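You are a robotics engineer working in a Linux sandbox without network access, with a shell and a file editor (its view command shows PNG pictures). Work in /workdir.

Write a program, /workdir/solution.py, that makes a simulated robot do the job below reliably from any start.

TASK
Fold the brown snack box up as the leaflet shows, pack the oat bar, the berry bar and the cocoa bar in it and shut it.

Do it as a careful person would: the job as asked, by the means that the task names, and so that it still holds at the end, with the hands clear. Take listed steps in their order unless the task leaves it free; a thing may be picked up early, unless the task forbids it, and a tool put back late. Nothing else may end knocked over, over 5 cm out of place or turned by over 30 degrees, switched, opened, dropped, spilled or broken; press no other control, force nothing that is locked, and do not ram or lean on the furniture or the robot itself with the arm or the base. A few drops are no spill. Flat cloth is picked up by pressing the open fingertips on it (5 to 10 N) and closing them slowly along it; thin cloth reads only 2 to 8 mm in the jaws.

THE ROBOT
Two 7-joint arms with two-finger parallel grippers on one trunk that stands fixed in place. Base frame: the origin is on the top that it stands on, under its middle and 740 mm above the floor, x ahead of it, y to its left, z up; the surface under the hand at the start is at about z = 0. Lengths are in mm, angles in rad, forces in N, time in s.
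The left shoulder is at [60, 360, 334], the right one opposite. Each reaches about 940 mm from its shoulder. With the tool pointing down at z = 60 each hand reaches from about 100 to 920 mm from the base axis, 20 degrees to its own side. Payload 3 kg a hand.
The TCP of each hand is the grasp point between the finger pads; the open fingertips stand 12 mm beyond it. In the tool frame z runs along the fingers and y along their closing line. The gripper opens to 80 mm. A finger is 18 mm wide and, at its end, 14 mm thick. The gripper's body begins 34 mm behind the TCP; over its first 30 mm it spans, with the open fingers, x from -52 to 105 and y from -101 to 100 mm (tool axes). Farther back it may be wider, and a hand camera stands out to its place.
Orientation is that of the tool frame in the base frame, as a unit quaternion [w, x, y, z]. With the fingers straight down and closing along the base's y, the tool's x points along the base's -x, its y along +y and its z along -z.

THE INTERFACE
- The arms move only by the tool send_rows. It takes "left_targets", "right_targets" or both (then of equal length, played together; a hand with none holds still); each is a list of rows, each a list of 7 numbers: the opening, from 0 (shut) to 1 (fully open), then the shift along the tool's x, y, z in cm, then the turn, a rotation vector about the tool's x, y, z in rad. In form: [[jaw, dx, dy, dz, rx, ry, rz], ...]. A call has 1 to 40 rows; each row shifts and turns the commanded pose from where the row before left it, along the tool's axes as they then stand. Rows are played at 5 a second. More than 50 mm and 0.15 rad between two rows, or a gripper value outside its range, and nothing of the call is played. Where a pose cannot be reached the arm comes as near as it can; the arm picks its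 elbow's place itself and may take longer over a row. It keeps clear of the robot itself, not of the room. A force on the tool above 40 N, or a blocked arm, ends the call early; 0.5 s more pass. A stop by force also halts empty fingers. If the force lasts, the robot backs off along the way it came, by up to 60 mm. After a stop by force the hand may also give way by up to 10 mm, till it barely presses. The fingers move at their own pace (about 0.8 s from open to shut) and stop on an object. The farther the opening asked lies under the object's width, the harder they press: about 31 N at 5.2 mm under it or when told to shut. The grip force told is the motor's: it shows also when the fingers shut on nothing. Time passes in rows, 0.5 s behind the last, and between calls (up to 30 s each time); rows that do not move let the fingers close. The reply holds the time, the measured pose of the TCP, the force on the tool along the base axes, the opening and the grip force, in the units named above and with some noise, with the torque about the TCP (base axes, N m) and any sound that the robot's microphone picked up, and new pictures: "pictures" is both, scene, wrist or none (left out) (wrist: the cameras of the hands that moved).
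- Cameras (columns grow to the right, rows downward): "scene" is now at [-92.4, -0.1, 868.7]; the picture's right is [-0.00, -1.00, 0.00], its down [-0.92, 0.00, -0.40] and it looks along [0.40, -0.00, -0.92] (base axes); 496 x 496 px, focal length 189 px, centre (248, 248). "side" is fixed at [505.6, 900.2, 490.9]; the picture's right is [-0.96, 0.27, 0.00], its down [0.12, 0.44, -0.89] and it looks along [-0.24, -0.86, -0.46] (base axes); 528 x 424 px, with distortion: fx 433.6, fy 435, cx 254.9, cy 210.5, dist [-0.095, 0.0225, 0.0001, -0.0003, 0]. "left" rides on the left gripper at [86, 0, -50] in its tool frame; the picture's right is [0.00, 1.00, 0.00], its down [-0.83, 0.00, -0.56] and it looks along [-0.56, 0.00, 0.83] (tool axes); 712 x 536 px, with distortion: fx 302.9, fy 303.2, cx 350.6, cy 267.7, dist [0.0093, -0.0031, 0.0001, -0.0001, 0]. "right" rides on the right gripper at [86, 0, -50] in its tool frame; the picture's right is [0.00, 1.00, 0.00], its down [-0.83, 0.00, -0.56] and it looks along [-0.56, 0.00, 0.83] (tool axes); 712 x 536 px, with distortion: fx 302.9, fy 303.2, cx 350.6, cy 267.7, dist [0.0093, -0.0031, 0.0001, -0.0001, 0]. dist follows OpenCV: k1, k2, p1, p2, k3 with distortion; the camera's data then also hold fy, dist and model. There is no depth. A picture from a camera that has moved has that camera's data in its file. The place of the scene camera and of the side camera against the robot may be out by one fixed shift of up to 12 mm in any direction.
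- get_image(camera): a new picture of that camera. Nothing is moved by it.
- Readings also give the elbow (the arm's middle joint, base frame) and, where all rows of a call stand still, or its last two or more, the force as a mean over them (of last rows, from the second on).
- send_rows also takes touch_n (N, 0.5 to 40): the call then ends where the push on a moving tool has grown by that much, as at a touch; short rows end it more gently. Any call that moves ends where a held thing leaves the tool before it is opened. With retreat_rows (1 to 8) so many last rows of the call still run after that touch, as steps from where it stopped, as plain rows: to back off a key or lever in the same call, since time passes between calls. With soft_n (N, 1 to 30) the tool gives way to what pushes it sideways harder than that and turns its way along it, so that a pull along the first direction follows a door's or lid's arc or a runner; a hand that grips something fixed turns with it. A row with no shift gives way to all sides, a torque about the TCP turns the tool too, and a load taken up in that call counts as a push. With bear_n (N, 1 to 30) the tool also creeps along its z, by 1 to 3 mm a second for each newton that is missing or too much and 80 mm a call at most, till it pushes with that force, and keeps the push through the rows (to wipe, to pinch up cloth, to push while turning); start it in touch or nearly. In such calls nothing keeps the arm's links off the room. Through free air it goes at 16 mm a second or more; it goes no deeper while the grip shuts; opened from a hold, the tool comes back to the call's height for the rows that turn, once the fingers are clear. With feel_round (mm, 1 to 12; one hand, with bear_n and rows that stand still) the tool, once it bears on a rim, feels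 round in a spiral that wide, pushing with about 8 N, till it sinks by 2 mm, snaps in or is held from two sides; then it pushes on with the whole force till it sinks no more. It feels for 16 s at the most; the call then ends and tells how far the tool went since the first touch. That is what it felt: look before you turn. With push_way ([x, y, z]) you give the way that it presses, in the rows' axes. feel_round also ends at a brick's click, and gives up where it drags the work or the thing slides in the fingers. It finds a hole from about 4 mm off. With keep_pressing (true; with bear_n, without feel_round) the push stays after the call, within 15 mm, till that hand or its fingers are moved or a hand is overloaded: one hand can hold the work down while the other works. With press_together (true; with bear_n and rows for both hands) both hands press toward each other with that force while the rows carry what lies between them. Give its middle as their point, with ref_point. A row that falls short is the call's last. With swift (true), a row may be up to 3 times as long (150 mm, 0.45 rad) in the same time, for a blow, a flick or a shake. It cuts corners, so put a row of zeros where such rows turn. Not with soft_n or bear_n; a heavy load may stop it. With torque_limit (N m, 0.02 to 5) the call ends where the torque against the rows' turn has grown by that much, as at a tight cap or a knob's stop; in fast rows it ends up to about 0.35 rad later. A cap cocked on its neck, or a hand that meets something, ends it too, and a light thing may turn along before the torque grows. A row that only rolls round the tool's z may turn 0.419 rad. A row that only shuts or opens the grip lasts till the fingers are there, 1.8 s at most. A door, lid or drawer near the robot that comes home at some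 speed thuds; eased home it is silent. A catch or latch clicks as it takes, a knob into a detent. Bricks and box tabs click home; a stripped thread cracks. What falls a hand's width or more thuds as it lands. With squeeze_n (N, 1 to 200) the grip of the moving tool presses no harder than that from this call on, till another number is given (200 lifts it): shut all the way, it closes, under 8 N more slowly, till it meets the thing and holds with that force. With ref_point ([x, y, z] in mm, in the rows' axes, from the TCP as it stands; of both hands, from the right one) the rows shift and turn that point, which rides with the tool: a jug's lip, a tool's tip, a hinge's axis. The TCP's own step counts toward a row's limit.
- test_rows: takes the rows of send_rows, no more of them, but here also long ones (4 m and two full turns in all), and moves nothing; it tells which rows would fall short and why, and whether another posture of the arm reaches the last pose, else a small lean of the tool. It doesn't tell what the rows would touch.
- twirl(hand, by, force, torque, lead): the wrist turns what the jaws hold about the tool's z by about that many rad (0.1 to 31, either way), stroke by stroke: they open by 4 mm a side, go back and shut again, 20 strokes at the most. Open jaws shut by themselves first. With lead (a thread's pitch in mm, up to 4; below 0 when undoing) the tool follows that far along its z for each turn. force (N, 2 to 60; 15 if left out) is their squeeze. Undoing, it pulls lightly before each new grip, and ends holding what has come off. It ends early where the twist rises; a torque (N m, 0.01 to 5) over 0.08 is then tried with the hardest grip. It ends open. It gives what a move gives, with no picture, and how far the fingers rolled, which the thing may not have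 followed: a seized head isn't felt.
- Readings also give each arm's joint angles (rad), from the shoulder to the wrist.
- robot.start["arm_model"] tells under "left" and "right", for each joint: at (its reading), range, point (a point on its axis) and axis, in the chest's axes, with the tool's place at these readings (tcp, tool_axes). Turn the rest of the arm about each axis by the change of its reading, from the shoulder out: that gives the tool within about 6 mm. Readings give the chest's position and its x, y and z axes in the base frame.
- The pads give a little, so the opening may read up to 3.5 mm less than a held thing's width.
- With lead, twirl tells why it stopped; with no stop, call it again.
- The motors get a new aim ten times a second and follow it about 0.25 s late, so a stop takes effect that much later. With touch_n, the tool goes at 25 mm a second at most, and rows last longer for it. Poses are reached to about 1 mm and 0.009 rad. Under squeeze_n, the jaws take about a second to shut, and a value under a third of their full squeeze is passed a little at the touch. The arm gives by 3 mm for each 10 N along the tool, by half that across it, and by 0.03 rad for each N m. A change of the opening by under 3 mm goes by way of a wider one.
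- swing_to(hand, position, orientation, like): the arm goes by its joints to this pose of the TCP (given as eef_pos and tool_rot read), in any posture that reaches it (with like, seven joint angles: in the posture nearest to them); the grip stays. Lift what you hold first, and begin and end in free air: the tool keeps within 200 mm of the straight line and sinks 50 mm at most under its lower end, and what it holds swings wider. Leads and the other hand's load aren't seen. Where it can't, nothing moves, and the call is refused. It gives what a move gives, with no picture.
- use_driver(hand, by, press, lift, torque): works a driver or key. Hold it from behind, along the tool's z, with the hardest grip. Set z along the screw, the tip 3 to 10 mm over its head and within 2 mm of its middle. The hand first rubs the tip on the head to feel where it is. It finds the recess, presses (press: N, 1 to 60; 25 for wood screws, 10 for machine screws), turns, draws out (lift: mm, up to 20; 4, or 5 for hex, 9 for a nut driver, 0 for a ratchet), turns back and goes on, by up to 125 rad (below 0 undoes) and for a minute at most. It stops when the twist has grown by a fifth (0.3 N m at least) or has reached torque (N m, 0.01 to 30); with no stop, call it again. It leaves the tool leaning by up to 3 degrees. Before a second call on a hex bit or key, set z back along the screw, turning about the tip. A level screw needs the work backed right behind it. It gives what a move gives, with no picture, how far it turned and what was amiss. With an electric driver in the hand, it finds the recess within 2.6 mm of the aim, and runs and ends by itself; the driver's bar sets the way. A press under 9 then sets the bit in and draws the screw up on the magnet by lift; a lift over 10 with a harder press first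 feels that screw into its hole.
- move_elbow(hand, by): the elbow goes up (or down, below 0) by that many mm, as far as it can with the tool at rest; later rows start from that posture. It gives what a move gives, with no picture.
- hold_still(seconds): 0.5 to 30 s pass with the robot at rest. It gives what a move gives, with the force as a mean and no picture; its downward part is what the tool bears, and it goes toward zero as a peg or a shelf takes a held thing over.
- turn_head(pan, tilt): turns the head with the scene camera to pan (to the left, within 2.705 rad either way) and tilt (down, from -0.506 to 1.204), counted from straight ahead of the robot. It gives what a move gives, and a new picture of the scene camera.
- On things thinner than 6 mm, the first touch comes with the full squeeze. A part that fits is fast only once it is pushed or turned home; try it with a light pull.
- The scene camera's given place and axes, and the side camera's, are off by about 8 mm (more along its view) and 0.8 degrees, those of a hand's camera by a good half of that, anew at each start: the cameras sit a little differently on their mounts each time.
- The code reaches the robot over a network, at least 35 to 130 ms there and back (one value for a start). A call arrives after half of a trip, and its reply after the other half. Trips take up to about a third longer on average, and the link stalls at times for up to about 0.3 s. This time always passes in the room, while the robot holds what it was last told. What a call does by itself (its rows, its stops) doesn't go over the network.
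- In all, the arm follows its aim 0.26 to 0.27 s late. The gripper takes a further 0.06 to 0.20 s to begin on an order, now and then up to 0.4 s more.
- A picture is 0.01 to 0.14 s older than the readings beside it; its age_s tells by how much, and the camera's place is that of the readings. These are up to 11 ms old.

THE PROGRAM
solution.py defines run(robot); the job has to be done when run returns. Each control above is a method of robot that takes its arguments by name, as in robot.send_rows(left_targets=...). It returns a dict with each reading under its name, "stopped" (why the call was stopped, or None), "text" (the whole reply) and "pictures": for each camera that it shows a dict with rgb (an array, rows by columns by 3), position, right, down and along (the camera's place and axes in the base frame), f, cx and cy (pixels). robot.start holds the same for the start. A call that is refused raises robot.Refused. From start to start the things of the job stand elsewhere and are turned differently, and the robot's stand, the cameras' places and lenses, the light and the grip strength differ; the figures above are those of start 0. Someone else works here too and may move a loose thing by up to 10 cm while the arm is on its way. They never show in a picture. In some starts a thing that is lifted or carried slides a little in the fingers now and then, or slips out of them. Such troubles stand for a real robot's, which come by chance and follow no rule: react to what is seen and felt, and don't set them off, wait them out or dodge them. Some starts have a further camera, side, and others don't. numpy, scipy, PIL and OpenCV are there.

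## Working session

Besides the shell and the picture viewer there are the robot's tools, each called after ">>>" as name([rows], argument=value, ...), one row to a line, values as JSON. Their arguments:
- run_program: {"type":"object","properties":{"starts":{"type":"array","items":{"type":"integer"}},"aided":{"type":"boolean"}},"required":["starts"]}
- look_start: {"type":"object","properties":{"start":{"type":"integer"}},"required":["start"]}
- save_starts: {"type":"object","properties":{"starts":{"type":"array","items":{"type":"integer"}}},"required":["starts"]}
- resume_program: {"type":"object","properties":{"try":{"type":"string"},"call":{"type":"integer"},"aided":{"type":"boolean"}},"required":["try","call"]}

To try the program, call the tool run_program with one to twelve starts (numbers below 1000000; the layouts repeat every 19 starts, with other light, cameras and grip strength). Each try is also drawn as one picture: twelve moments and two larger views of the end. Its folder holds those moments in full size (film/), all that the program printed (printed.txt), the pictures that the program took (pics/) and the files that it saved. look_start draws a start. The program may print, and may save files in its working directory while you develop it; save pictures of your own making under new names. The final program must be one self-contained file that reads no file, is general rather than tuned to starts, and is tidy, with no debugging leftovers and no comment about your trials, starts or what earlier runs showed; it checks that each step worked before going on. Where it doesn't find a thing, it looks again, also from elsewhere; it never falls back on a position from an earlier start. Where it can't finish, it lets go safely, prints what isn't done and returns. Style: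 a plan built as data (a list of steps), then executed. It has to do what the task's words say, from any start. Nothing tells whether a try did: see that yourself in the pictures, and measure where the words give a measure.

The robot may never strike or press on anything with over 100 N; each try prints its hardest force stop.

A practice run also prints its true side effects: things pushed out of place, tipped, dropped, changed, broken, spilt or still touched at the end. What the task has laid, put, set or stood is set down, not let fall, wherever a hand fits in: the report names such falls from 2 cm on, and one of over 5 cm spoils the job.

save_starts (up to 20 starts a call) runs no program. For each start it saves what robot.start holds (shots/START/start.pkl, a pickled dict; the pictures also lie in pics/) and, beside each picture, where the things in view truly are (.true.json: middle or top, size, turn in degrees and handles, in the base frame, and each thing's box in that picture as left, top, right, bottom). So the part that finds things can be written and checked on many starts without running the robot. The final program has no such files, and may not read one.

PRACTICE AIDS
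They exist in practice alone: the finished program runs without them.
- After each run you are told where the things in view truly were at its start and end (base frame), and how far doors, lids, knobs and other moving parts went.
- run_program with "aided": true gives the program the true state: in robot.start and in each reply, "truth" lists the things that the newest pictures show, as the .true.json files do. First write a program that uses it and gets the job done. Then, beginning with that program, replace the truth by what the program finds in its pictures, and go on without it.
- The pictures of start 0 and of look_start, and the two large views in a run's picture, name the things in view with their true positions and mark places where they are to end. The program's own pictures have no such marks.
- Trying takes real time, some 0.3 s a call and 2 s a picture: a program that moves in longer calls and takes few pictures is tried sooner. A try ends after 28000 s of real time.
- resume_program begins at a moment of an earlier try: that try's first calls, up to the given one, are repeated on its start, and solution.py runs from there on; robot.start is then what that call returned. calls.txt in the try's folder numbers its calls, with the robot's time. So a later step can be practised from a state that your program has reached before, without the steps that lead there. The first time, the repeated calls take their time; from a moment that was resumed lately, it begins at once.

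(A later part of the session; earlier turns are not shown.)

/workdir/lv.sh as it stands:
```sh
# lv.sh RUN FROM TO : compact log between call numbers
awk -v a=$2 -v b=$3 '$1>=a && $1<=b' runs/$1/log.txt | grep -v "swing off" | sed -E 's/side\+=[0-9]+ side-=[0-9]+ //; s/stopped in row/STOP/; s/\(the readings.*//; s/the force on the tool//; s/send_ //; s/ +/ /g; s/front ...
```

>>> run_program(starts=[59,63,65,66,67,68,69,70,71,72,74,75], aided=true)

```text
start 59: the program ran to its end; ended at 1285 s after 688 calls; force stops 1, the hardest at 40 N; side effects: none; picture: runs/105_start59/film.png
truly, at the start (base frame, mm): brown snack box middle [191.0, -168.0, 2.0], turned 161.0 degrees; oat bar middle [339.0, 349.0, 10.0], turned -95.0 degrees; brown snack box inside top [190.0, -169.0, 3.0], turned 161.0 degrees; berry bar middle [497.0, 340.0, 10.0], turned 172.0 degrees; cocoa bar middle [483.0, -441.0, 10.0], turned -13.0 degrees; charging chart middle [761.0, -150.0, 133.0], turned 90.0 degrees; leaflet middle [477.0, -139.0, 133.0], turned -93.0 degrees; battery pack middle [500.0, 170.0, 13.0], turned -168.0 degrees; brown snack box left front ear middle [333.0, -92.0, 2.0], turned to -0.0 degrees (shut 90.0, open 0.0); brown snack box left side middle [295.0, -203.0, 2.0], turned to 0.0 degrees (shut 90.0, open 0.0); battery pack middle [960.0, -460.0, 28.0], turned 90.0 degrees
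truly, at the end (base frame, mm): brown snack box middle [268.0, 40.0, 2.0], turned 179.0 degrees; oat bar middle [270.0, -24.0, 13.0], turned 179.0 degrees; brown snack box inside top [268.0, 38.0, 3.0], turned 179.0 degrees; berry bar middle [269.0, 13.0, 13.0], turned 179.0 degrees; cocoa bar middle [266.0, 75.0, 13.0], turned 0.0 degrees; leaflet middle [478.0, -139.0, 133.0], turned -93.0 degrees
truly, parts that move: brown snack box left front ear turns from 90 (shut) to 0 (open) degrees: -0 at the start, -10.5 to 155.2 on the way, 89.6 at the end; brown snack box left side turns from 90 (shut) to 0 (open) degrees: 0 at the start, 0 to 139.5 on the way, 89.4 at the end; brown snack box left back ear turns from 90 (shut) to 0 (open) degrees: 0 at the start, -10.4 to 156 on the way, 89.4 at the end; brown snack box left lid wing turns from 90 (shut) to 0 (open) degrees: 0 at the start, 0 to 160.7 on the way, 94.9 at the end; brown snack box back wall turns from 90 (shut) to 0 (open) degrees: -0 at the start, -0.8 to 90.5 on the way, 87.3 at the end; brown snack box lid turns from 90 (shut) to 0 (open) degrees: 0 at the start, -1.9 to 92.3 on the way, 92.3 at the end; brown snack box front wall turns from 90 (shut) to 0 (open) degrees: -0 at the start, -0.1 to 90.6 on the way, 89.4 at the end; brown snack box wall top turns from 90 (shut) to 0 (open) degrees: -0 at the start, -0.3 to 97.3 on the way, 86.9 at the end
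   ! 89 5 clear_bar cocoa: the cocoa bar is still in the way
end 687 1285 s; real 1770 cpu 271 (265.9,40.1,-0.7) side+=88 side-=90 fe+=83 fe-=83 be+=86 be-=87 front=88 top=76 inner=82 back=86 lid=88 flap=66 wing+=93 wing-=91

start 63: the program ran to its end; ended at 1316 s after 701 calls; force stops 1, the hardest at 40 N; side effects: none; picture: runs/105_start63/film.png
truly, at the start (base frame, mm): brown snack box middle [120.0, -201.0, 2.0], turned -176.0 degrees; oat bar middle [157.0, 238.0, 10.0], turned -24.0 degrees; brown snack box inside top [120.0, -203.0, 3.0], turned -176.0 degrees; berry bar middle [320.0, 275.0, 10.0], turned -8.0 degrees; cocoa bar middle [426.0, -661.0, 10.0], turned -60.0 degrees; charging chart middle [711.0, -200.0, 133.0], turned 90.0 degrees; leaflet middle [388.0, -236.0, 133.0], turned -83.0 degrees; brown snack box left lid wing middle [237.0, -421.0, 2.0], turned to 0.0 degrees (shut 90.0, open 0.0); brown snack box left back ear middle [238.0, -307.0, 2.0], turned to 0.0 degrees (shut 90.0, open 0.0); battery pack middle [450.0, 120.0, 13.0], turned -168.0 degrees; battery pack middle [910.0, 0.0, 28.0], turned 90.0 degrees; brown snack box lid middle [137.0, -426.0, 2.0], turned to 0.0 degrees (shut 90.0, open 0.0); brown snack box lid flap middle [144.0, -531.0, 2.0], turned to 0.0 degrees (shut 90.0, open 0.0); brown snack box back wall middle [128.0, -316.0, 2.0], turned to -0.0 degrees (shut 90.0, open 0.0); brown snack box left side middle [230.0, -193.0, 2.0], turned to 0.0 degrees (shut 90.0, open 0.0); battery pack middle [910.0, 110.0, 28.0], turned 90.0 degrees
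truly, at the end (base frame, mm): brown snack box middle [160.0, 41.0, 2.0], turned -180.0 degrees; oat bar middle [161.0, -20.0, 13.0], turned -180.0 degrees; brown snack box inside top [160.0, 40.0, 3.0], turned -180.0 degrees; berry bar middle [160.0, 16.0, 13.0], turned -180.0 degrees; cocoa bar middle [162.0, 77.0, 13.0], turned 0.0 degrees; leaflet middle [389.0, -234.0, 133.0], turned -83.0 degrees; espresso lid middle [166.0, 731.0, 7.0], turned -59.0 degrees
truly, parts that move: brown snack box left lid wing turns from 90 (shut) to 0 (open) degrees: 0 at the start, 0 to 158.5 on the way, 93.7 at the end; brown snack box left back ear turns from 90 (shut) to 0 (open) degrees: 0 at the start, -11 to 156.1 on the way, 89.4 at the end; brown snack box lid turns from 90 (shut) to 0 (open) degrees: 0 at the start, -2.4 to 92 on the way, 92 at the end; brown snack box lid flap turns from 90 (shut) to 0 (open) degrees: 0 at the start, 0 to 108.2 on the way, 87.5 at the end; brown snack box back wall turns from 90 (shut) to 0 (open) degrees: -0 at the start, -0.6 to 90.5 on the way, 87.3 at the end; brown snack box left side turns from 90 (shut) to 0 (open) degrees: 0 at the start, 0 to 139.8 on the way, 89.2 at the end; brown snack box right lid wing turns from 90 (shut) to 0 (open) degrees: 0 at the start, 0 to 154 on the way, 91.1 at the end; brown snack box left front ear turns from 90 (shut) to 0 (open) degrees: -0 at the start, -11.1 to 163.7 on the way, 89.6 at the end
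   ! 461 16 fold_on_lid wing+: the right hand was stopped: stopped in row 7 (left hand): the force on the tool passed its limit at 40 N (the 
end 697 1315 s; real 1778 cpu 266 (159.1,41.0,0.2) side+=88 side-=88 fe+=89 fe-=83 be+=85 be-=85 front=87 top=78 inner=84 back=87 lid=87 flap=65 wing+=93 wing-=91

start 65: the program ran to its end; ended at 1197 s after 641 calls; force stops 0; side effects: none; picture: runs/105_start65/film.png
truly, at the start (base frame, mm): brown snack box middle [180.0, -28.0, 2.0], turned -177.0 degrees; oat bar middle [522.0, 417.0, 10.0], turned -24.0 degrees; brown snack box inside top [180.0, -30.0, 3.0], turned -177.0 degrees; berry bar middle [302.0, 453.0, 10.0], turned 119.0 degrees; cocoa bar middle [377.0, -563.0, 10.0], turned -75.0 degrees; battery pack middle [500.0, 270.0, 13.0], turned -168.0 degrees; charging chart middle [761.0, -50.0, 133.0], turned 90.0 degrees; leaflet middle [415.0, -79.0, 133.0], turned -89.0 degrees; brown snack box left lid wing middle [294.0, -251.0, 2.0], turned to 0.0 degrees (shut 90.0, open 0.0); battery pack middle [960.0, -360.0, 28.0], turned 90.0 degrees; brown snack box left back ear middle [297.0, -136.0, 2.0], turned to 0.0 degrees (shut 90.0, open 0.0)
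truly, at the end (base frame, mm): brown snack box middle [211.0, 43.0, 2.0], turned -179.0 degrees; oat bar middle [212.0, -21.0, 13.0], turned 1.0 degrees; brown snack box inside top [211.0, 41.0, 3.0], turned -179.0 degrees; berry bar middle [211.0, 15.0, 13.0], turned 1.0 degrees; cocoa bar middle [213.0, 78.0, 13.0], turned 1.0 degrees; leaflet middle [419.0, -70.0, 133.0], turned -89.0 degrees
truly, parts that move: brown snack box left lid wing turns from 90 (shut) to 0 (open) degrees: 0 at the start, 0 to 161.4 on the way, 95.2 at the end; brown snack box left back ear turns from 90 (shut) to 0 (open) degrees: 0 at the start, -14.7 to 158.3 on the way, 89.4 at the end; brown snack box lid flap turns from 90 (shut) to 0 (open) degrees: 0 at the start, 0 to 106 on the way, 87.1 at the end; brown snack box lid turns from 90 (shut) to 0 (open) degrees: 0 at the start, -1.9 to 92.4 on the way, 92.4 at the end; brown snack box left side turns from 90 (shut) to 0 (open) degrees: 0 at the start, 0 to 141.6 on the way, 89.7 at the end; brown snack box left front ear turns from 90 (shut) to 0 (open) degrees: -0 at the start, -14.7 to 157.7 on the way, 89.6 at the end; brown snack box back wall turns from 90 (shut) to 0 (open) degrees: -0 at the start, -0.2 to 90.5 on the way, 87.3 at the end; brown snack box front wall turns from 90 (shut) to 0 (open) degrees: -0 at the start, -0.1 to 90.6 on the way, 89.4 at the end
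   ! 516 19 pack berry: the berry bar is hard to reach
end 640 1197 s; real 1643 cpu 244 (210.1,42.0,0.9) side+=87 side-=89 fe+=82 fe-=81 be+=87 be-=85 front=86 top=76 inner=81 back=86 lid=87 flap=65 wing+=93 wing-=89

start 66: the program ran to its end; ended at 1305 s after 689 calls; force stops 1, the hardest at 40 N; side effects: none; picture: runs/105_start66/film.png
truly, at the start (base frame, mm): brown snack box middle [210.0, -82.0, 2.0], turned -180.0 degrees; oat bar middle [459.0, 350.0, 10.0], turned -89.0 degrees; brown snack box inside top [210.0, -84.0, 3.0], turned -180.0 degrees; berry bar middle [221.0, 282.0, 10.0], turned 43.0 degrees; cocoa bar middle [351.0, -557.0, 10.0], turned -51.0 degrees; leaflet middle [450.0, -187.0, 133.0], turned -89.0 degrees; brown snack box left back ear middle [320.0, -196.0, 2.0], turned to 0.0 degrees (shut 90.0, open 0.0); brown snack box left lid wing middle [311.0, -310.0, 2.0], turned to 0.0 degrees (shut 90.0, open 0.0); brown snack box left side middle [320.0, -82.0, 2.0], turned to 0.0 degrees (shut 90.0, open 0.0); battery pack middle [500.0, 170.0, 13.0], turned -168.0 degrees; brown snack box back wall middle [210.0, -197.0, 2.0], turned to -0.0 degrees (shut 90.0, open 0.0); brown snack box lid middle [210.0, -307.0, 2.0], turned to 0.0 degrees (shut 90.0, open 0.0); brown snack box lid flap middle [211.0, -413.0, 2.0], turned to 0.0 degrees (shut 90.0, open 0.0); brown snack box left front ear middle [319.0, 36.0, 2.0], turned to -0.0 degrees (shut 90.0, open 0.0); charging chart middle [761.0, -150.0, 133.0], turned 90.0 degrees; brown snack box right lid wing middle [110.0, -311.0, 2.0], turned to 0.0 degrees (shut 90.0, open 0.0)
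truly, at the end (base frame, mm): brown snack box middle [246.0, 40.0, 2.0], turned 180.0 degrees; oat bar middle [245.0, -24.0, 13.0], turned -179.0 degrees; brown snack box inside top [246.0, 38.0, 3.0], turned 180.0 degrees; berry bar middle [247.0, 16.0, 13.0], turned 0.0 degrees; cocoa bar middle [245.0, 77.0, 13.0], turned 0.0 degrees; leaflet middle [455.0, -185.0, 133.0], turned -89.0 degrees
truly, parts that move: brown snack box left back ear turns from 90 (shut) to 0 (open) degrees: 0 at the start, -11.1 to 157 on the way, 89.4 at the end; brown snack box left lid wing turns from 90 (shut) to 0 (open) degrees: 0 at the start, 0 to 158.4 on the way, 93.7 at the end; brown snack box left side turns from 90 (shut) to 0 (open) degrees: 0 at the start, 0 to 139.8 on the way, 89.6 at the end; brown snack box back wall turns from 90 (shut) to 0 (open) degrees: -0 at the start, -0 to 90.5 on the way, 87.3 at the end; brown snack box lid turns from 90 (shut) to 0 (open) degrees: 0 at the start, -2.1 to 92.4 on the way, 92.4 at the end; brown snack box lid flap turns from 90 (shut) to 0 (open) degrees: 0 at the start, 0 to 107.2 on the way, 87.1 at the end; brown snack box left front ear turns from 90 (shut) to 0 (open) degrees: -0 at the start, -11.1 to 166.1 on the way, 89.6 at the end; brown snack box right lid wing turns from 90 (shut) to 0 (open) degrees: 0 at the start, 0 to 155.8 on the way, 92 at the end
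   ! 65 4 clear_bar berry: the berry bar is still in the way
end 688 1304 s; real 1771 cpu 262 (243.9,38.5,-0.0) side+=86 side-=89 fe+=91 fe-=82 be+=84 be-=84 front=85 top=77 inner=84 back=87 lid=86 flap=64 wing+=92 wing-=91

start 67: the program ran to its end; ended at 1161 s after 628 calls; force stops 2, the hardest at 40 N; side effects: none; picture: runs/105_start67/film.png
truly, at the start (base frame, mm): brown snack box middle [217.0, 30.0, 2.0], turned -166.0 degrees; oat bar middle [255.0, 363.0, 10.0], turned 72.0 degrees; brown snack box inside top [218.0, 28.0, 3.0], turned -166.0 degrees; berry bar middle [217.0, 560.0, 10.0], turned 34.0 degrees; cocoa bar middle [477.0, -320.0, 10.0], turned -60.0 degrees; leaflet middle [462.0, 45.0, 133.0], turned -83.0 degrees; brown snack box left back ear middle [351.0, -55.0, 2.0], turned to 0.0 degrees (shut 90.0, open 0.0); brown snack box left lid wing middle [369.0, -168.0, 2.0], turned to 0.0 degrees (shut 90.0, open 0.0); brown snack box left side middle [324.0, 56.0, 2.0], turned to 0.0 degrees (shut 90.0, open 0.0); battery pack middle [500.0, 370.0, 13.0], turned -168.0 degrees; brown snack box back wall middle [245.0, -82.0, 2.0], turned to -0.0 degrees (shut 90.0, open 0.0); charging chart middle [761.0, 50.0, 133.0], turned 90.0 degrees; brown snack box lid middle [271.0, -189.0, 2.0], turned to 0.0 degrees (shut 90.0, open 0.0); brown snack box left front ear middle [296.0, 170.0, 2.0], turned to -0.0 degrees (shut 90.0, open 0.0); brown snack box lid flap middle [296.0, -291.0, 2.0], turned to 0.0 degrees (shut 90.0, open 0.0); brown snack box front wall middle [190.0, 142.0, 2.0], turned to -0.0 degrees (shut 90.0, open 0.0)
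truly, at the end (base frame, mm): brown snack box middle [284.0, -83.0, 2.0], turned 180.0 degrees; oat bar middle [370.0, 466.0, 10.0], turned 90.0 degrees; brown snack box inside top [284.0, -85.0, 3.0], turned 180.0 degrees; berry bar middle [217.0, 560.0, 10.0], turned 34.0 degrees; cocoa bar middle [521.0, -432.0, 10.0], turned 0.0 degrees; brown snack box inner wall middle [284.0, 26.0, 63.0], turned to 46.5 degrees (shut 90.0, open 0.0); brown snack box wall top middle [284.0, 39.0, 41.0], turned to 29.6 degrees (shut 90.0, open 0.0); brown snack box right front ear middle [222.0, 8.0, 30.0], turned to 84.8 degrees (shut 90.0, open 0.0); brown snack box front wall middle [284.0, 24.0, 20.0], turned to 50.0 degrees (shut 90.0, open 0.0); brown snack box right side middle [193.0, -83.0, 25.0], turned to 79.8 degrees (shut 90.0, open 0.0); brown snack box left front ear middle [346.0, 7.0, 29.0], turned to 85.2 degrees (shut 90.0, open 0.0); brown snack box right back ear middle [219.0, -173.0, 29.0], turned to 85.0 degrees (shut 90.0, open 0.0); brown snack box left side middle [374.0, -83.0, 25.0], turned to 80.9 degrees (shut 90.0, open 0.0); brown snack box left back ear middle [348.0, -174.0, 29.0], turned to 84.8 degrees (shut 90.0, open 0.0); brown snack box back wall middle [284.0, -198.0, 2.0], turned to 0.7 degrees (shut 90.0, open 0.0); leaflet middle [517.0, 46.0, 133.0], turned -90.0 degrees
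truly, parts that move: brown snack box left back ear turns from 90 (shut) to 0 (open) degrees: 0 at the start, -12.3 to 154.4 on the way, 84.8 at the end; brown snack box left lid wing turns from 90 (shut) to 0 (open) degrees: 0 at the start, 0 to 0.3 on the way, 0.3 at the end; brown snack box left side turns from 90 (shut) to 0 (open) degrees: 0 at the start, 0 to 140.4 on the way, 80.9 at the end; brown snack box back wall turns from 90 (shut) to 0 (open) degrees: -0 at the start, -0.1 to 17.4 on the way, 0.7 at the end; brown snack box lid turns from 90 (shut) to 0 (open) degrees: 0 at the start, -1.2 to 5 on the way, -0.9 at the end; brown snack box left front ear turns from 90 (shut) to 0 (open) degrees: -0 at the start, -12.3 to 156.1 on the way, 85.2 at the end; brown snack box lid flap turns from 90 (shut) to 0 (open) degrees: 0 at the start, 0 to 0.3 on the way, 0.3 at the end; brown snack box front wall turns from 90 (shut) to 0 (open) degrees: -0 at the start, -0.1 to 89.2 on the way, 50 at the end
   ! 88 3 clear_bar oat: the oat bar is still in the way
   ! 187 6 fold_side side+: the right hand was stopped: stopped in row 8 (left hand): the force on the tool passed its limit at 40 N (the 
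   ! 620 13 roll_over: the left hand was stopped: stopped in row 3 (left hand): the force on the tool passed its limit at 40 N (the r
FAILED 13 roll the front wall over till its tabs click the left hand was stopped: stopped in row 3 (left hand): the force on the tool passed its limit at 40 N (the readings are from after the stop); the commanded pose is now the measured one
end 628 1160 s; real 1681 cpu 271 (283.3,-84.1,-0.1) side+=81 side-=79 fe+=85 fe-=85 be+=86 be-=85 front=45 top=56 inner=23

start 68: the program ran to its end; ended at 1450 s after 794 calls; force stops 2, the hardest at 40 N; side effects: none; picture: runs/105_start68/film.png
truly, at the start (base frame, mm): brown snack box middle [141.0, 140.0, 2.0], turned 174.0 degrees; oat bar middle [505.0, 546.0, 10.0], turned 57.0 degrees; brown snack box inside top [141.0, 139.0, 3.0], turned 174.0 degrees; berry bar middle [324.0, 508.0, 10.0], turned -12.0 degrees; cocoa bar middle [488.0, -316.0, 10.0], turned -10.0 degrees; leaflet middle [478.0, 29.0, 133.0], turned -81.0 degrees; charging chart middle [761.0, 50.0, 133.0], turned 90.0 degrees; battery pack middle [500.0, 370.0, 13.0], turned -168.0 degrees; brown snack box left front ear middle [263.0, 245.0, 2.0], turned to -0.0 degrees (shut 90.0, open 0.0); brown snack box left side middle [251.0, 128.0, 2.0], turned to 0.0 degrees (shut 90.0, open 0.0); brown snack box inner wall middle [159.0, 308.0, 2.0], turned to 0.0 degrees (shut 90.0, open 0.0); brown snack box left back ear middle [238.0, 14.0, 2.0], turned to 0.0 degrees (shut 90.0, open 0.0); brown snack box wall top middle [157.0, 282.0, 2.0], turned to -0.0 degrees (shut 90.0, open 0.0); brown snack box front wall middle [154.0, 255.0, 2.0], turned to -0.0 degrees (shut 90.0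, open 0.0)
truly, at the end (base frame, mm): brown snack box middle [246.0, 35.0, 2.0], turned -180.0 degrees; oat bar middle [248.0, -27.0, 13.0], turned 0.0 degrees; brown snack box inside top [246.0, 34.0, 3.0], turned -180.0 degrees; berry bar middle [244.0, 13.0, 13.0], turned -180.0 degrees; cocoa bar middle [244.0, 68.0, 13.0], turned 1.0 degrees
truly, parts that move: brown snack box left front ear turns from 90 (shut) to 0 (open) degrees: -0 at the start, -8.2 to 164.2 on the way, 89.6 at the end; brown snack box left side turns from 90 (shut) to 0 (open) degrees: 0 at the start, 0 to 138.4 on the way, 89.2 at the end; brown snack box inner wall turns from 90 (shut) to 0 (open) degrees: 0 at the start, -1.6 to 107.8 on the way, 92.5 at the end; brown snack box left back ear turns from 90 (shut) to 0 (open) degrees: 0 at the start, -8.1 to 155.9 on the way, 89.4 at the end; brown snack box wall top turns from 90 (shut) to 0 (open) degrees: -0 at the start, -0.4 to 97.9 on the way, 86.7 at the end; brown snack box front wall turns from 90 (shut) to 0 (open) degrees: -0 at the start, -0 to 90.6 on the way, 89.4 at the end; brown snack box left lid wing turns from 90 (shut) to 0 (open) degrees: 0 at the start, 0 to 158.5 on the way, 93.3 at the end; brown snack box back wall turns from 90 (shut) to 0 (open) degrees: -0 at the start, -0.7 to 90.5 on the way, 87.3 at the end
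   ! 300 12 raise_front: the left hand was stopped: stopped in row 1 (right hand): the force on the tool passed its limit at 40 N (the 
   ! 515 16 fold_on_lid wing+: the right hand was stopped: stopped in row 7 (left hand): the force on the tool passed its limit at 40 N (the 
   ! 654 19 pack berry: the berry bar is hard to reach
   ! 671 19 pack berry: the left hand was stopped: stopped in row 4 (left hand): the held thing left the tool; the commanded pose is n
end 794 1450 s; real 1873 cpu 286 (245.4,34.0,0.1) side+=87 side-=89 fe+=89 fe-=81 be+=87 be-=86 front=86 top=71 inner=83 back=86 lid=87 flap=66 wing+=91 wing-=91

start 69: the program ran to its end; ended at 1209 s after 646 calls; force stops 0; side effects: none; picture: runs/105_start69/film.png
truly, at the start (base frame, mm): brown snack box middle [181.0, -109.0, 2.0], turned 155.0 degrees; oat bar middle [337.0, 218.0, 10.0], turned -174.0 degrees; brown snack box inside top [181.0, -110.0, 3.0], turned 155.0 degrees; berry bar middle [489.0, 379.0, 10.0], turned 145.0 degrees; cocoa bar middle [535.0, -484.0, 10.0], turned 95.0 degrees; leaflet middle [493.0, -141.0, 133.0], turned -95.0 degrees; battery pack middle [500.0, 220.0, 13.0], turned -168.0 degrees; brown snack box left side middle [282.0, -154.0, 2.0], turned to 0.0 degrees (shut 90.0, open 0.0); charging chart middle [761.0, -100.0, 133.0], turned 90.0 degrees; brown snack box left back ear middle [234.0, -259.0, 2.0], turned to 0.0 degrees (shut 90.0, open 0.0); brown snack box left front ear middle [330.0, -48.0, 2.0], turned to -0.0 degrees (shut 90.0, open 0.0); brown snack box left lid wing middle [178.0, -358.0, 2.0], turned to 0.0 degrees (shut 90.0, open 0.0)
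truly, at the end (base frame, mm): brown snack box middle [276.0, 42.0, 2.0], turned -180.0 degrees; oat bar middle [280.0, -22.0, 13.0], turned 180.0 degrees; brown snack box inside top [276.0, 40.0, 3.0], turned -180.0 degrees; berry bar middle [277.0, 16.0, 13.0], turned -180.0 degrees; cocoa bar middle [277.0, 76.0, 13.0], turned -179.0 degrees; leaflet middle [495.0, -142.0, 133.0], turned -94.0 degrees
truly, parts that move: brown snack box left side turns from 90 (shut) to 0 (open) degrees: 0 at the start, 0 to 139.8 on the way, 89.5 at the end; brown snack box left back ear turns from 90 (shut) to 0 (open) degrees: 0 at the start, -11 to 157.1 on the way, 89.4 at the end; brown snack box left front ear turns from 90 (shut) to 0 (open) degrees: -0 at the start, -11 to 155.8 on the way, 89.6 at the end; brown snack box left lid wing turns from 90 (shut) to 0 (open) degrees: 0 at the start, 0 to 161.1 on the way, 95.3 at the end; brown snack box lid turns from 90 (shut) to 0 (open) degrees: 0 at the start, -1.9 to 92.2 on the way, 92.2 at the end; brown snack box back wall turns from 90 (shut) to 0 (open) degrees: -0 at the start, -0.1 to 90.5 on the way, 87.3 at the end; brown snack box front wall turns from 90 (shut) to 0 (open) degrees: -0 at the start, -0.1 to 90.6 on the way, 89.4 at the end; brown snack box wall top turns from 90 (shut) to 0 (open) degrees: -0 at the start, -0.3 to 97.4 on the way, 86.7 at the end
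end 645 1208 s; real 1647 cpu 236 (275.5,41.6,0.0) side+=87 side-=89 fe+=82 fe-=82 be+=87 be-=84 front=86 top=74 inner=82 back=86 lid=87 flap=65 wing+=93 wing-=91

start 70: the program ran to its end; ended at 890 s after 473 calls; force stops 4, the hardest at 48 N; side effects: none; picture: runs/105_start70/film.png
truly, at the start (base frame, mm): brown snack box middle [48.0, -175.0, 2.0], turned 160.0 degrees; oat bar middle [361.0, 394.0, 10.0], turned 178.0 degrees; brown snack box inside top [47.0, -176.0, 3.0], turned 160.0 degrees; berry bar middle [344.0, 257.0, 10.0], turned 106.0 degrees; cocoa bar middle [467.0, -472.0, 10.0], turned -109.0 degrees; charging chart middle [711.0, -100.0, 133.0], turned 90.0 degrees; leaflet middle [383.0, -141.0, 133.0], turned -97.0 degrees; battery pack middle [450.0, 220.0, 13.0], turned -168.0 degrees; battery pack middle [910.0, 100.0, 28.0], turned 90.0 degrees; battery pack middle [910.0, -410.0, 28.0], turned 90.0 degrees
truly, at the end (base frame, mm): brown snack box middle [283.0, -59.0, 2.0], turned -180.0 degrees; oat bar middle [361.0, 394.0, 10.0], turned 178.0 degrees; brown snack box inside top [283.0, -60.0, 3.0], turned -180.0 degrees; berry bar middle [550.0, 410.0, 10.0], turned 90.0 degrees; cocoa bar middle [467.0, -472.0, 10.0], turned -109.0 degrees; brown snack box inner wall middle [283.0, 39.0, 54.0], turned to 47.1 degrees (shut 90.0, open 0.0); brown snack box wall top middle [283.0, 61.0, 42.0], turned to 57.3 degrees (shut 90.0, open 0.0); brown snack box right side middle [194.0, -59.0, 25.0], turned to 83.3 degrees (shut 90.0, open 0.0); brown snack box front wall middle [283.0, 48.0, 20.0], turned to 51.2 degrees (shut 90.0, open 0.0); brown snack box left front ear middle [343.0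, 32.0, 28.0], turned to 85.0 degrees (shut 90.0, open 0.0); brown snack box right back ear middle [220.0, -150.0, 28.0], turned to 84.1 degrees (shut 90.0, open 0.0); brown snack box left side middle [373.0, -59.0, 25.0], turned to 82.9 degrees (shut 90.0, open 0.0); brown snack box left back ear middle [347.0, -150.0, 28.0], turned to 83.8 degrees (shut 90.0, open 0.0); brown snack box back wall middle [283.0, -174.0, 2.0], turned to -0.0 degrees (shut 90.0, open 0.0); leaflet middle [519.0, -140.0, 133.0], turned -91.0 degrees; brown snack box lid flap middle [284.0, -389.0, 2.0], turned to 0.0 degrees (shut 90.0, open 0.0)
truly, parts that move: brown snack box left back ear turns from 90 (shut) to 0 (open) degrees: 0 at the start, -9.7 to 154.6 on the way, 83.8 at the end; brown snack box left side turns from 90 (shut) to 0 (open) degrees: 0 at the start, 0 to 139.2 on the way, 82.9 at the end; brown snack box left front ear turns from 90 (shut) to 0 (open) degrees: -0 at the start, -9.7 to 155.4 on the way, 85 at the end; brown snack box wall top turns from 90 (shut) to 0 (open) degrees: -0 at the start, -0.5 to 103.7 on the way, 57.3 at the end; brown snack box inner wall turns from 90 (shut) to 0 (open) degrees: 0 at the start, -27.2 to 84.6 on the way, 47.1 at the end; brown snack box front wall turns from 90 (shut) to 0 (open) degrees: -0 at the start, -0.1 to 90.3 on the way, 51.2 at the end; brown snack box back wall turns from 90 (shut) to 0 (open) degrees: -0 at the start, -0.5 to 9.8 on the way, -0 at the end; brown snack box right side turns from 90 (shut) to 0 (open) degrees: 0 at the start, 0 to 139.8 on the way, 83.3 at the end
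   ! 348 13 roll_over: the left hand was stopped: stopped in row 3 (left hand): the force on the tool passed its limit at 40 N (the r
   ! 371 13 roll_over: the left hand was stopped: stopped in row 3 (left hand): the force on the tool passed its limit at 48 N (the r
   ! 394 13 roll_over: the left hand was stopped: stopped in row 5 (left hand): the force on the tool passed its limit at 40 N (the r
   ! 426 13 roll_over: the left hand was stopped: stopped in row 2 (left hand): the force on the tool passed its limit at 46 N (the r
FAILED 13 roll the front wall over till its tabs click the card does not stay folded
end 473 889 s; real 1310 cpu 209 (283.0,-60.3,0.3) side+=82 side-=82 fe+=70 fe-=84 be+=87 be-=85 front=49 top=51 inner=55

start 71: the program ran to its end; ended at 576 s after 291 calls; force stops 0; side effects: none; picture: runs/105_start71/film.png
truly, at the start (base frame, mm): brown snack box middle [56.0, 173.0, 2.0], turned 179.0 degrees; oat bar middle [236.0, 418.0, 10.0], turned 35.0 degrees; brown snack box inside top [56.0, 171.0, 3.0], turned 179.0 degrees; berry bar middle [380.0, 563.0, 10.0], turned -178.0 degrees; cocoa bar middle [337.0, -258.0, 10.0], turned -166.0 degrees; charging chart middle [711.0, 100.0, 133.0], turned 90.0 degrees; battery pack middle [450.0, 420.0, 13.0], turned -168.0 degrees; leaflet middle [434.0, 100.0, 133.0], turned -92.0 degrees; brown snack box left front ear middle [169.0, 288.0, 2.0], turned to -0.0 degrees (shut 90.0, open 0.0); battery pack middle [910.0, 300.0, 28.0], turned 90.0 degrees
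truly, at the end (base frame, mm): brown snack box middle [168.0, 47.0, 2.0], turned 172.0 degrees; oat bar middle [236.0, 418.0, 10.0], turned 35.0 degrees; brown snack box inside top [168.0, 45.0, 3.0], turned 172.0 degrees; berry bar middle [380.0, 563.0, 10.0], turned -178.0 degrees; cocoa bar middle [460.0, -294.0, 10.0], turned 89.0 degrees; brown snack box back wall middle [152.0, -68.0, 2.0], turned to 0.0 degrees (shut 90.0, open 0.0); brown snack box left side middle [277.0, 31.0, 2.0], turned to -0.0 degrees (shut 90.0, open 0.0); brown snack box left back ear middle [261.0, -82.0, 2.0], turned to 0.4 degrees (shut 90.0, open 0.0); brown snack box right side middle [59.0, 62.0, 2.0], turned to 0.0 degrees (shut 90.0, open 0.0); brown snack box front wall middle [184.0, 161.0, 2.0], turned to 0.0 degrees (shut 90.0, open 0.0); brown snack box right back ear middle [43.0, -52.0, 2.0], turned to 0.1 degrees (shut 90.0, open 0.0); brown snack box left front ear middle [294.0, 147.0, 2.0], turned to 0.0 degrees (shut 90.0, open 0.0); brown snack box wall top middle [188.0, 187.0, 2.0], turned to 0.0 degrees (shut 90.0, open 0.0); brown snack box lid middle [137.0, -177.0, 2.0], turned to -0.0 degrees (shut 90.0, open 0.0); brown snack box right front ear middle [76.0, 178.0, 2.0], turned to 0.0 degrees (shut 90.0, open 0.0); brown snack box inner wall middle [192.0, 213.0, 2.0], turned to 0.0 degrees (shut 90.0, open 0.0)
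truly, parts that move: brown snack box left front ear turns from 90 (shut) to 0 (open) degrees: -0 at the start, -0 to -0 on the way, 0 at the end; brown snack box left side turns from 90 (shut) to 0 (open) degrees: 0 at the start, 0 to 0 on the way, -0 at the end; brown snack box left back ear turns from 90 (shut) to 0 (open) degrees: 0 at the start, 0 to 0.4 on the way, 0.4 at the end; brown snack box back wall turns from 90 (shut) to 0 (open) degrees: -0 at the start, -0 to -0 on the way, 0 at the end; brown snack box left lid wing turns from 90 (shut) to 0 (open) degrees: 0 at the start, 0 to 0 on the way, 0 at the end; brown snack box lid turns from 90 (shut) to 0 (open) degrees: 0 at the start, 0 to 0 on the way, -0 at the end; brown snack box right back ear turns from 90 (shut) to 0 (open) degrees: 0 at the start, 0 to 0.1 on the way, 0.1 at the end; brown snack box right lid wing turns from 90 (shut) to 0 (open) degrees: 0 at the start, 0 to 0 on the way, 0 at the end
   ! 53 2 calibrate: the pictures of the blank do not agree
   ! 82 2 calibrate: the pictures of the blank do not agree
   ! 111 2 calibrate: the pictures of the blank do not agree
   ! 140 2 calibrate: the pictures of the blank do not agree
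   ! 169 2 calibrate: the pictures of the blank do not agree
   ! 205 5 clear_bar cocoa: the right hand was stopped: stopped in row 3 (right hand): the held thing left the tool; the commanded pose is
   ! 246 6 fold_side side+: the box is not where it was
   ! 254 6 fold_side side+: the box is not where it was
   ! 262 6 fold_side side+: the box is not where it was
   ! 270 6 fold_side side+: the box is not where it was
   ! 279 6 fold_side side+: the box is not where it was
   ! 287 6 fold_side side+: the box is not where it was
FAILED 6 fold the first side wall up the box is not where it was
end 291 576 s; real 988 cpu 183 (166.5,47.0,-7.8) fe+=4 front=-8 inner=37 wing+=6

start 72: the program ran to its end; ended at 1358 s after 688 calls; force stops 0; side effects: none; picture: runs/105_start72/film.png
truly, at the start (base frame, mm): brown snack box middle [100.0, 163.0, 2.0], turned -172.0 degrees; oat bar middle [273.0, 382.0, 10.0], turned 169.0 degrees; brown snack box inside top [100.0, 161.0, 3.0], turned -172.0 degrees; berry bar middle [458.0, 561.0, 10.0], turned 162.0 degrees; cocoa bar middle [313.0, -249.0, 10.0], turned 32.0 degrees; leaflet middle [430.0, 77.0, 133.0], turned -93.0 degrees; charging chart middle [711.0, 100.0, 133.0], turned 90.0 degrees; battery pack middle [450.0, 420.0, 13.0], turned -168.0 degrees; brown snack box left front ear middle [192.0, 294.0, 2.0], turned to -0.0 degrees (shut 90.0, open 0.0)
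truly, at the end (base frame, mm): brown snack box middle [220.0, 43.0, 2.0], turned -179.0 degrees; oat bar middle [219.0, -20.0, 13.0], turned 1.0 degrees; brown snack box inside top [220.0, 42.0, 3.0], turned -179.0 degrees; berry bar middle [218.0, 16.0, 13.0], turned 1.0 degrees; cocoa bar middle [217.0, 79.0, 13.0], turned -179.0 degrees; battery pack middle [450.0, 420.0, 13.0], turned -168.0 degrees
truly, parts that move: brown snack box left front ear turns from 90 (shut) to 0 (open) degrees: -0 at the start, -11.9 to 166.6 on the way, 89.6 at the end; brown snack box left back ear turns from 90 (shut) to 0 (open) degrees: 0 at the start, -11.9 to 155.2 on the way, 89.4 at the end; brown snack box left lid wing turns from 90 (shut) to 0 (open) degrees: 0 at the start, -0.1 to 159.5 on the way, 94.3 at the end; brown snack box left side turns from 90 (shut) to 0 (open) degrees: 0 at the start, 0 to 140.2 on the way, 89.1 at the end; brown snack box back wall turns from 90 (shut) to 0 (open) degrees: -0 at the start, -0.4 to 90.5 on the way, 87.3 at the end; brown snack box lid turns from 90 (shut) to 0 (open) degrees: 0 at the start, -1.9 to 92.2 on the way, 92.1 at the end; brown snack box right lid wing turns from 90 (shut) to 0 (open) degrees: 0 at the start, 0 to 152.5 on the way, 90.6 at the end; brown snack box lid flap turns from 90 (shut) to 0 (open) degrees: 0 at the start, 0 to 108.1 on the way, 87.3 at the end
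end 687 1357 s; real 1756 cpu 267 (218.7,42.4,0.6) side+=86 side-=89 fe+=91 fe-=85 be+=88 be-=85 front=87 top=78 inner=84 back=87 lid=87 flap=66 wing+=92 wing-=90

start 74: the program ran to its end; ended at 1363 s after 710 calls; force stops 1, the hardest at 40 N; side effects: none; picture: runs/105_start74/film.png
truly, at the start (base frame, mm): brown snack box middle [126.0, -176.0, 2.0], turned -156.0 degrees; oat bar middle [363.0, 330.0, 10.0], turned -176.0 degrees; brown snack box inside top [126.0, -178.0, 3.0], turned -156.0 degrees; berry bar middle [510.0, 294.0, 10.0], turned 3.0 degrees; cocoa bar middle [325.0, -330.0, 13.0], turned 108.0 degrees; leaflet middle [503.0, -212.0, 133.0], turned -86.0 degrees; brown snack box left lid wing middle [311.0, -344.0, 2.0], turned to -0.0 degrees (shut 90.0, open 0.0); brown snack box left back ear middle [273.0, -236.0, 2.0], turned to 0.0 degrees (shut 90.0, open 0.0); battery pack middle [500.0, 170.0, 13.0], turned -168.0 degrees; brown snack box lid middle [218.0, -382.0, 2.0], turned to 0.0 degrees (shut 90.0, open 0.0); brown snack box back wall middle [173.0, -282.0, 2.0], turned to -0.0 degrees (shut 90.0, open 0.0); brown snack box left side middle [226.0, -131.0, 2.0], turned to 0.0 degrees (shut 90.0, open 0.0); brown snack box lid flap middle [261.0, -478.0, 2.0], turned to 0.0 degrees (shut 90.0, open 0.0); brown snack box left front ear middle [178.0, -24.0, 2.0], turned to 0.0 degrees (shut 90.0, open 0.0); charging chart middle [761.0, -150.0, 133.0], turned 90.0 degrees
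truly, at the end (base frame, mm): brown snack box middle [289.0, 36.0, 2.0], turned 180.0 degrees; oat bar middle [288.0, -27.0, 13.0], turned -180.0 degrees; brown snack box inside top [289.0, 34.0, 3.0], turned 180.0 degrees; berry bar middle [287.0, 9.0, 13.0], turned 0.0 degrees; cocoa bar middle [286.0, 70.0, 13.0], turned -180.0 degrees; leaflet middle [504.0, -213.0, 133.0], turned -86.0 degrees; espresso lid middle [114.0, 682.0, 7.0], turned 27.0 degrees
truly, parts that move: brown snack box left lid wing turns from 90 (shut) to 0 (open) degrees: -0 at the start, -0 to 156.6 on the way, 92.6 at the end; brown snack box left back ear turns from 90 (shut) to 0 (open) degrees: 0 at the start, -11.8 to 156.4 on the way, 89.4 at the end; brown snack box lid turns from 90 (shut) to 0 (open) degrees: 0 at the start, -2.4 to 92.4 on the way, 92.4 at the end; brown snack box back wall turns from 90 (shut) to 0 (open) degrees: -0 at the start, -0.1 to 90.5 on the way, 87.3 at the end; brown snack box left side turns from 90 (shut) to 0 (open) degrees: 0 at the start, 0 to 140.2 on the way, 89.5 at the end; brown snack box lid flap turns from 90 (shut) to 0 (open) degrees: 0 at the start, 0 to 109.4 on the way, 87.1 at the end; brown snack box left front ear turns from 90 (shut) to 0 (open) degrees: 0 at the start, -11.8 to 166 on the way, 89.6 at the end; brown snack box front wall turns from 90 (shut) to 0 (open) degrees: -0 at the start, -0.1 to 90.6 on the way, 89.4 at the end
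   ! 486 16 fold_on_lid wing+: the right hand was stopped: stopped in row 7 (left hand): the force on the tool passed its limit at 40 N (the 
end 710 1362 s; real 1849 cpu 293 (288.0,34.5,-0.4) side+=87 side-=89 fe+=90 fe-=83 be+=83 be-=84 front=86 top=77 inner=82 back=87 lid=86 flap=66 wing+=92 wing-=91

start 75: the program ran to its end; ended at 1338 s after 707 calls; force stops 0; side effects: none; picture: runs/105_start75/film.png
truly, at the start (base frame, mm): brown snack box middle [229.0, -226.0, 2.0], turned -170.0 degrees; oat bar middle [322.0, 287.0, 10.0], turned -15.0 degrees; brown snack box inside top [230.0, -227.0, 3.0], turned -170.0 degrees; berry bar middle [162.0, 143.0, 10.0], turned -146.0 degrees; cocoa bar middle [504.0, -468.0, 10.0], turned -179.0 degrees; leaflet middle [514.0, -160.0, 133.0], turned -90.0 degrees; brown snack box left lid wing middle [368.0, -433.0, 2.0], turned to 0.0 degrees (shut 90.0, open 0.0); brown snack box left back ear middle [357.0, -320.0, 2.0], turned to 0.0 degrees (shut 90.0, open 0.0); battery pack middle [500.0, 170.0, 13.0], turned -168.0 degrees; charging chart middle [761.0, -150.0, 133.0], turned 90.0 degrees; brown snack box lid middle [268.0, -448.0, 2.0], turned to 0.0 degrees (shut 90.0, open 0.0); brown snack box left side middle [338.0, -207.0, 2.0], turned to 0.0 degrees (shut 90.0, open 0.0); brown snack box back wall middle [249.0, -339.0, 2.0], turned to -0.0 degrees (shut 90.0, open 0.0); brown snack box lid flap middle [287.0, -552.0, 2.0], turned to 0.0 degrees (shut 90.0, open 0.0); brown snack box left front ear middle [317.0, -91.0, 2.0], turned to -0.0 degrees (shut 90.0, open 0.0)
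truly, at the end (base frame, mm): brown snack box middle [315.0, 43.0, 2.0], turned -180.0 degrees; oat bar middle [317.0, -20.0, 13.0], turned 0.0 degrees; brown snack box inside top [315.0, 42.0, 3.0], turned -180.0 degrees; berry bar middle [316.0, 18.0, 13.0], turned -180.0 degrees; cocoa bar middle [314.0, 78.0, 13.0], turned -179.0 degrees; leaflet middle [515.0, -160.0, 133.0], turned -90.0 degrees
truly, parts that move: brown snack box left lid wing turns from 90 (shut) to 0 (open) degrees: 0 at the start, 0 to 160 on the way, 94.5 at the end; brown snack box left back ear turns from 90 (shut) to 0 (open) degrees: 0 at the start, -11.5 to 156 on the way, 89.4 at the end; brown snack box lid turns from 90 (shut) to 0 (open) degrees: 0 at the start, -1.9 to 92.2 on the way, 92.2 at the end; brown snack box left side turns from 90 (shut) to 0 (open) degrees: 0 at the start, 0 to 140 on the way, 89.4 at the end; brown snack box back wall turns from 90 (shut) to 0 (open) degrees: -0 at the start, -0.3 to 90.5 on the way, 87.3 at the end; brown snack box lid flap turns from 90 (shut) to 0 (open) degrees: 0 at the start, 0 to 107.4 on the way, 87.3 at the end; brown snack box left front ear turns from 90 (shut) to 0 (open) degrees: -0 at the start, -11.5 to 163.6 on the way, 89.6 at the end; brown snack box right lid wing turns from 90 (shut) to 0 (open) degrees: 0 at the start, 0 to 154.3 on the way, 91.2 at the end
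   ! 55 4 clear_bar berry: the berry bar is not where it was
   ! 70 4 clear_bar berry: the berry bar is still in the way
   ! 638 20 pack cocoa: the cocoa bar is hard to reach
end 705 1337 s; real 1842 cpu 293 (314.3,43.2,0.6) side+=88 side-=89 fe+=89 fe-=81 be+=88 be-=87 front=89 top=75 inner=84 back=88 lid=87 flap=63 wing+=94 wing-=91
```

```bash
cd /workdir && for a in "63 447 462" "74 476 487" "67 174 188" "68 290 301"; do set -- $a; echo "== $1"; sh lv.sh 105_start$1 $2 $3 170; done; grep -n "40 N" runs/105_start59/log.txt runs/105_start66/log.txt | cut -c1-200
```

```text
== 63
 447 856.9 r [ 134.8 -271.4 17.3] F [-0.4 0.4 -0.2] w 0.1 | hold [ 0.3 6.5 25.4] dq 0.000
 448 858.9 r [ 135.8 -271.1 13.2] F [-0.1 -0.8 2.8] w 0.1 bear_n=3 | hold [ 0.9 5.9 24.8] dq 0.000
 449 861.2 r [ 128.5 -272.1 14.2] F [16. -3.4 -0.1] w 0.1 bear_n=17 | hold [-4. 5.1 24.7] dq 0.004
 450 863.0 r [ 116.7 -270.8 34.3] F [-0.4 0.6 -0.9] w 0.1 bear_n=17 | hold [-5.1 5.5 24.3] dq 0.002
 451 863.8 r [ 139.2 -271.1 38.9] F [-0.2 -0.3 -0.6] w 0.1 | hold [-4.7 5.1 24.8] dq 0.000
 452 864.8 r [ 135.6 -271.1 18.1] F [-0.3 0.3 -0.6] w 0.1 | hold [-5.1 5.3 24.4] dq 0.000
 453 866.8 r [ 136.1 -270.2 13.3] F [-1.6 -1.3 5.4] w 0.1 bear_n=3 | hold [-5.2 4.8 25. ] dq 0.000
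 454 869.0 r [ 127. -270.5 14. ] F [17.8 -1.4 1. ] w 0.1 bear_n=17 | hold [-5.5 5.1 24.6] dq 0.002
 455 870.9 r [ 117.7 -270.3 34.7] F [ 9. -2. 1.5] w 0.1 bear_n=17 | hold [-6. 4.2 24.1] dq 0.000
 456 871.7 r [ 137.1 -271.5 38.6] F [-0.1 -1.3 0.5] w 0.1 | hold [-5.1 4.5 24.2] dq 0.000
 457 872.7 r [ 134.9 -270.7 17. ] F [-0.4 0.4 -0.8] w 0.1 | hold [-6. 4.9 24.8] dq 0.000
 458 874.7 r [ 134.8 -270.5 13.3] F [ 0.3 -1. 3.1] w 0.1 bear_n=3 | hold [-4.2 4.2 24.9] dq 0.000
 459 876.9 r [ 125.6 -270.2 15.2] F [16.3 -2.3 4.1] w 0.1 bear_n=17 | hold [-6.7 4.8 24.1] dq 0.001
 460 879.0 r [ 110.6 -270.2 35.1] F [8. 0.7 1.8] w 0.1 bear_n=17 | hold [-5.7 4.1 25.5] dq 0.001
 461 881.1 r [ 87.7 -270.9 46.5] F [ 1.5 -0.6 -0.3] w 0.1 | hold [-1.3 -0.1 3. ] dq 0.009 STOP 7 (left hand): passed its limit at 40 N 
 461 881.1 !! TROUBLE the right hand was stopped: STOP 7 (left hand): passed its limit at 40 N 
 462 881.9 r [ 87.5 -270.6 83.9] F [0. 0.1 0.5] w 0.1 | hold [0.4 0.3 3.2] dq 0.004
== 74
 476 943.2 r [ 139.2 -270.9 38.2] F [ 1.2 -0.2 -0.4] w 0.0 | hold [-4.5 4.2 25.1] dq 0.000
 477 944.3 r [ 135.7 -271.2 17.3] F [-0.7 0.3 -0.7] w 0.0 | hold [-4.7 4.2 25.9] dq 0.000
 478 946.3 r [ 135.5 -270.7 13.5] F [-0.2 -0.3 2.9] w 0.0 bear_n=3 | hold [-4.9 4.6 26.1] dq 0.002
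 479 948.5 r [ 125.3 -270.9 14.4] F [16.5 -1.8 1.4] w 0.0 bear_n=17 | hold [-5. 4. 25.4] dq 0.002
 480 950.4 r [ 115.7 -270.9 35. ] F [ 9.3 -3.4 1.1] w 0.0 bear_n=17 | hold [-5.2 3.4 24.7] dq 0.001
 481 951.2 r [ 137.6 -270.7 39.1] F [0.2 0.3 0.2] w 0.0 | hold [-6.4 5. 26.2] dq 0.002
 482 952.3 r [ 135. -270.7 17.3] F [0.5 0.2 0.5] w 0.0 | hold [-6.5 3.3 24.9] dq 0.001
 483 954.4 r [ 135.2 -271. 13.3] F [-2.3 -3.6 3.8] w 0.0 bear_n=3 | hold [-5. 2.9 24.5] dq 0.000
 484 956.6 r [ 123.3 -270.6 15.5] F [17. -2.8 5.2] w 0.0 bear_n=17 | hold [-6.2 3.3 26.4] dq 0.000
 485 958.6 r [ 107.9 -270.7 35.5] F [ 5.6 -1.3 0.8] w 0.0 bear_n=17 | hold [-6.2 2.1 26.3] dq 0.000
 486 960.6 r [ 87.1 -271.4 46.3] F [ 2.1 -0.6 -0.6] w 0.0 | hold [-1.3 0.3 3.2] dq 0.009 STOP 7 (left hand): passed its limit at 40 N 
 486 960.6 !! TROUBLE the right hand was stopped: STOP 7 (left hand): passed its limit at 40 N 
 487 961.5 r [ 86.7 -272.2 85.4] F [-0.1 0.2 0.6] w 0.0 | hold [-0.6 0.7 2.1] dq 0.003
== 67
 174 313.6 l [-63.8 0.7 17. ] F [1.1 2.4 6.6] w 79.8 bear_n=7
 175 314.5 l [-63.7 0.7 16.7] F [-1. 6.5 22.6] w 79.8
 176 315.3 l [-63.7 0.6 16.7] F [ 0.1 5.4 20.7] w 79.8
 177 316.2 l [-63.7 0.6 16.6] F [ 1.9 6.9 24.2] w 79.8
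 178 317.4 r [145.2 -35.2 17.9] F [-1. 0.8 -1.5] w 0.0 | hold [ 0.3 7.5 26.5] dq 0.004
 179 319.4 r [145.4 -34.6 13.5] F [-1.5 -0.5 3. ] w 0.0 bear_n=3 | hold [-1.7 7.4 27.5] dq 0.000
 180 321.6 r [140.2 -35.5 13.9] F [17.3 -4.9 1.1] w 0.0 bear_n=17 | hold [-6.4 5.3 26. ] dq 0.007
 181 323.5 r [133.2 -34.9 37.8] F [10.7 -0.6 1.2] w 0.0 bear_n=17 | hold [-6.4 5.6 24.1] dq 0.002
 182 324.4 r [147.9 -35.5 40. ] F [-0.4 0.1 -0.1] w 0.0 | hold [-7.7 5.2 25.3] dq 0.000
 183 325.4 r [149.1 -35.6 17.7] F [ 0.3 0.9 -0.2] w 0.0 | hold [-7.5 4.4 25.5] dq 0.002
 184 327.4 r [149.2 -35.9 13.3] F [-0.8 -2.3 2.8] w 0.0 bear_n=3 | hold [-7.6 4.1 25.5] dq 0.002
 185 329.7 r [139.3 -35.4 14.6] F [14.7 -1.6 1.6] w 0.0 bear_n=17 | hold [-6.2 3.9 26. ] dq 0.002
 186 331.7 r [126.1 -35.6 41. ] F [ 8.9 -1. 1.7] w 0.0 bear_n=17 | hold [-7.8 4. 25.7] dq 0.002
 187 333.9 r [ 92.1 -35.7 53.6] F [ 1.4 0.9 -0.3] w 0.0 | hold [-1.4 0.2 0.8] dq 0.005 STOP 8 (left hand): passed its limit at 40 N 
 187 333.9 !! TROUBLE the right hand was stopped: STOP 8 (left hand): passed its limit at 40 N 
 188 334.7 r [ 92.1 -35.5 84.7] F [-0.8 0.3 -0.3] w 0.0 | hold [ 0.1 -0. 1.5] dq 0.003
== 68
 290 566.5 fit_box [62, 63] (283.1,-60.2,-0.1) fe+=91 fe-=86 be+=85 be-=85 err [ 0.2 -1. ] -0.1 [201. 200.] 2.0s
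 291 568.8 r [ 2.1 -57.7 22. ] F [-0.4 0.4 0. ] w 79.8
 292 571.0 r [ 2.7 -57.8 15.3] F [-2.1 0.1 6.4] w 79.7 bear_n=7
 293 571.8 r [ 2.8 -57.8 15.2] F [-3.1 -4.3 22.8] w 79.7
 294 572.6 r [ 2.8 -57.7 15.1] F [-4.9 -3.9 25.8] w 79.7
 295 573.4 r [ 2.8 -57.7 15.1] F [-4.3 -4.6 25.3] w 79.7
 296 574.5 l [ 12.4 205.5 17.7] F [ 0.5 0.2 -0.7] w 0.0 | hold [-4.5 -3.2 25.2] dq 0.002
 297 576.5 l [ 12.3 205.4 13.3] F [-1.4 0.6 6.6] w 0.0 bear_n=3 | hold [-4. -3.7 24.2] dq 0.000
 298 578.7 l [ 12.7 199.9 13.4] F [ 1. 12.2 9.2] w 0.0 bear_n=12 | hold [-3.9 -3.6 23.5] dq 0.001
 299 580.5 l [ 11.8 192.2 48.2] F [-1.3 5.7 1.2] w 0.0 bear_n=12 | hold [-3.4 -4.8 25.8] dq 0.002
 300 581.4 l [ 12.3 196.6 49.2] F [0.7 0.1 0.2] w 0.0 | hold [0.9 0.2 0.5] dq 0.004 STOP 1 (right hand): passed its limit at 40 N 
 300 581.4 !! TROUBLE the left hand was stopped: STOP 1 (right hand): passed its limit at 40 N 
 301 582.2 l [ 14.7 196. 86.5] F [-0.5 -0.8 -0.3] w 0.0 | hold [-0.7 -1.4 3.5] dq 0.000
runs/105_start59/log.txt:373: 361  704.8      send_ l [25.1 82.1 23.4] F [-0.9 -0.4  0.9] w 21.8 | hold [0.2 0.3 0.1] dq 0.007 stopped in row 3 (right hand): the force on the tool passed its limit at 
runs/105_start66/log.txt:513: 489  941.4      send_ l [ -57.6 -226.    17.1] F [0.2 0.7 1.3] w 79.6 stopped in row 1 (left hand): the force on the tool passed its limit at 40 N (the readings are from 
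```

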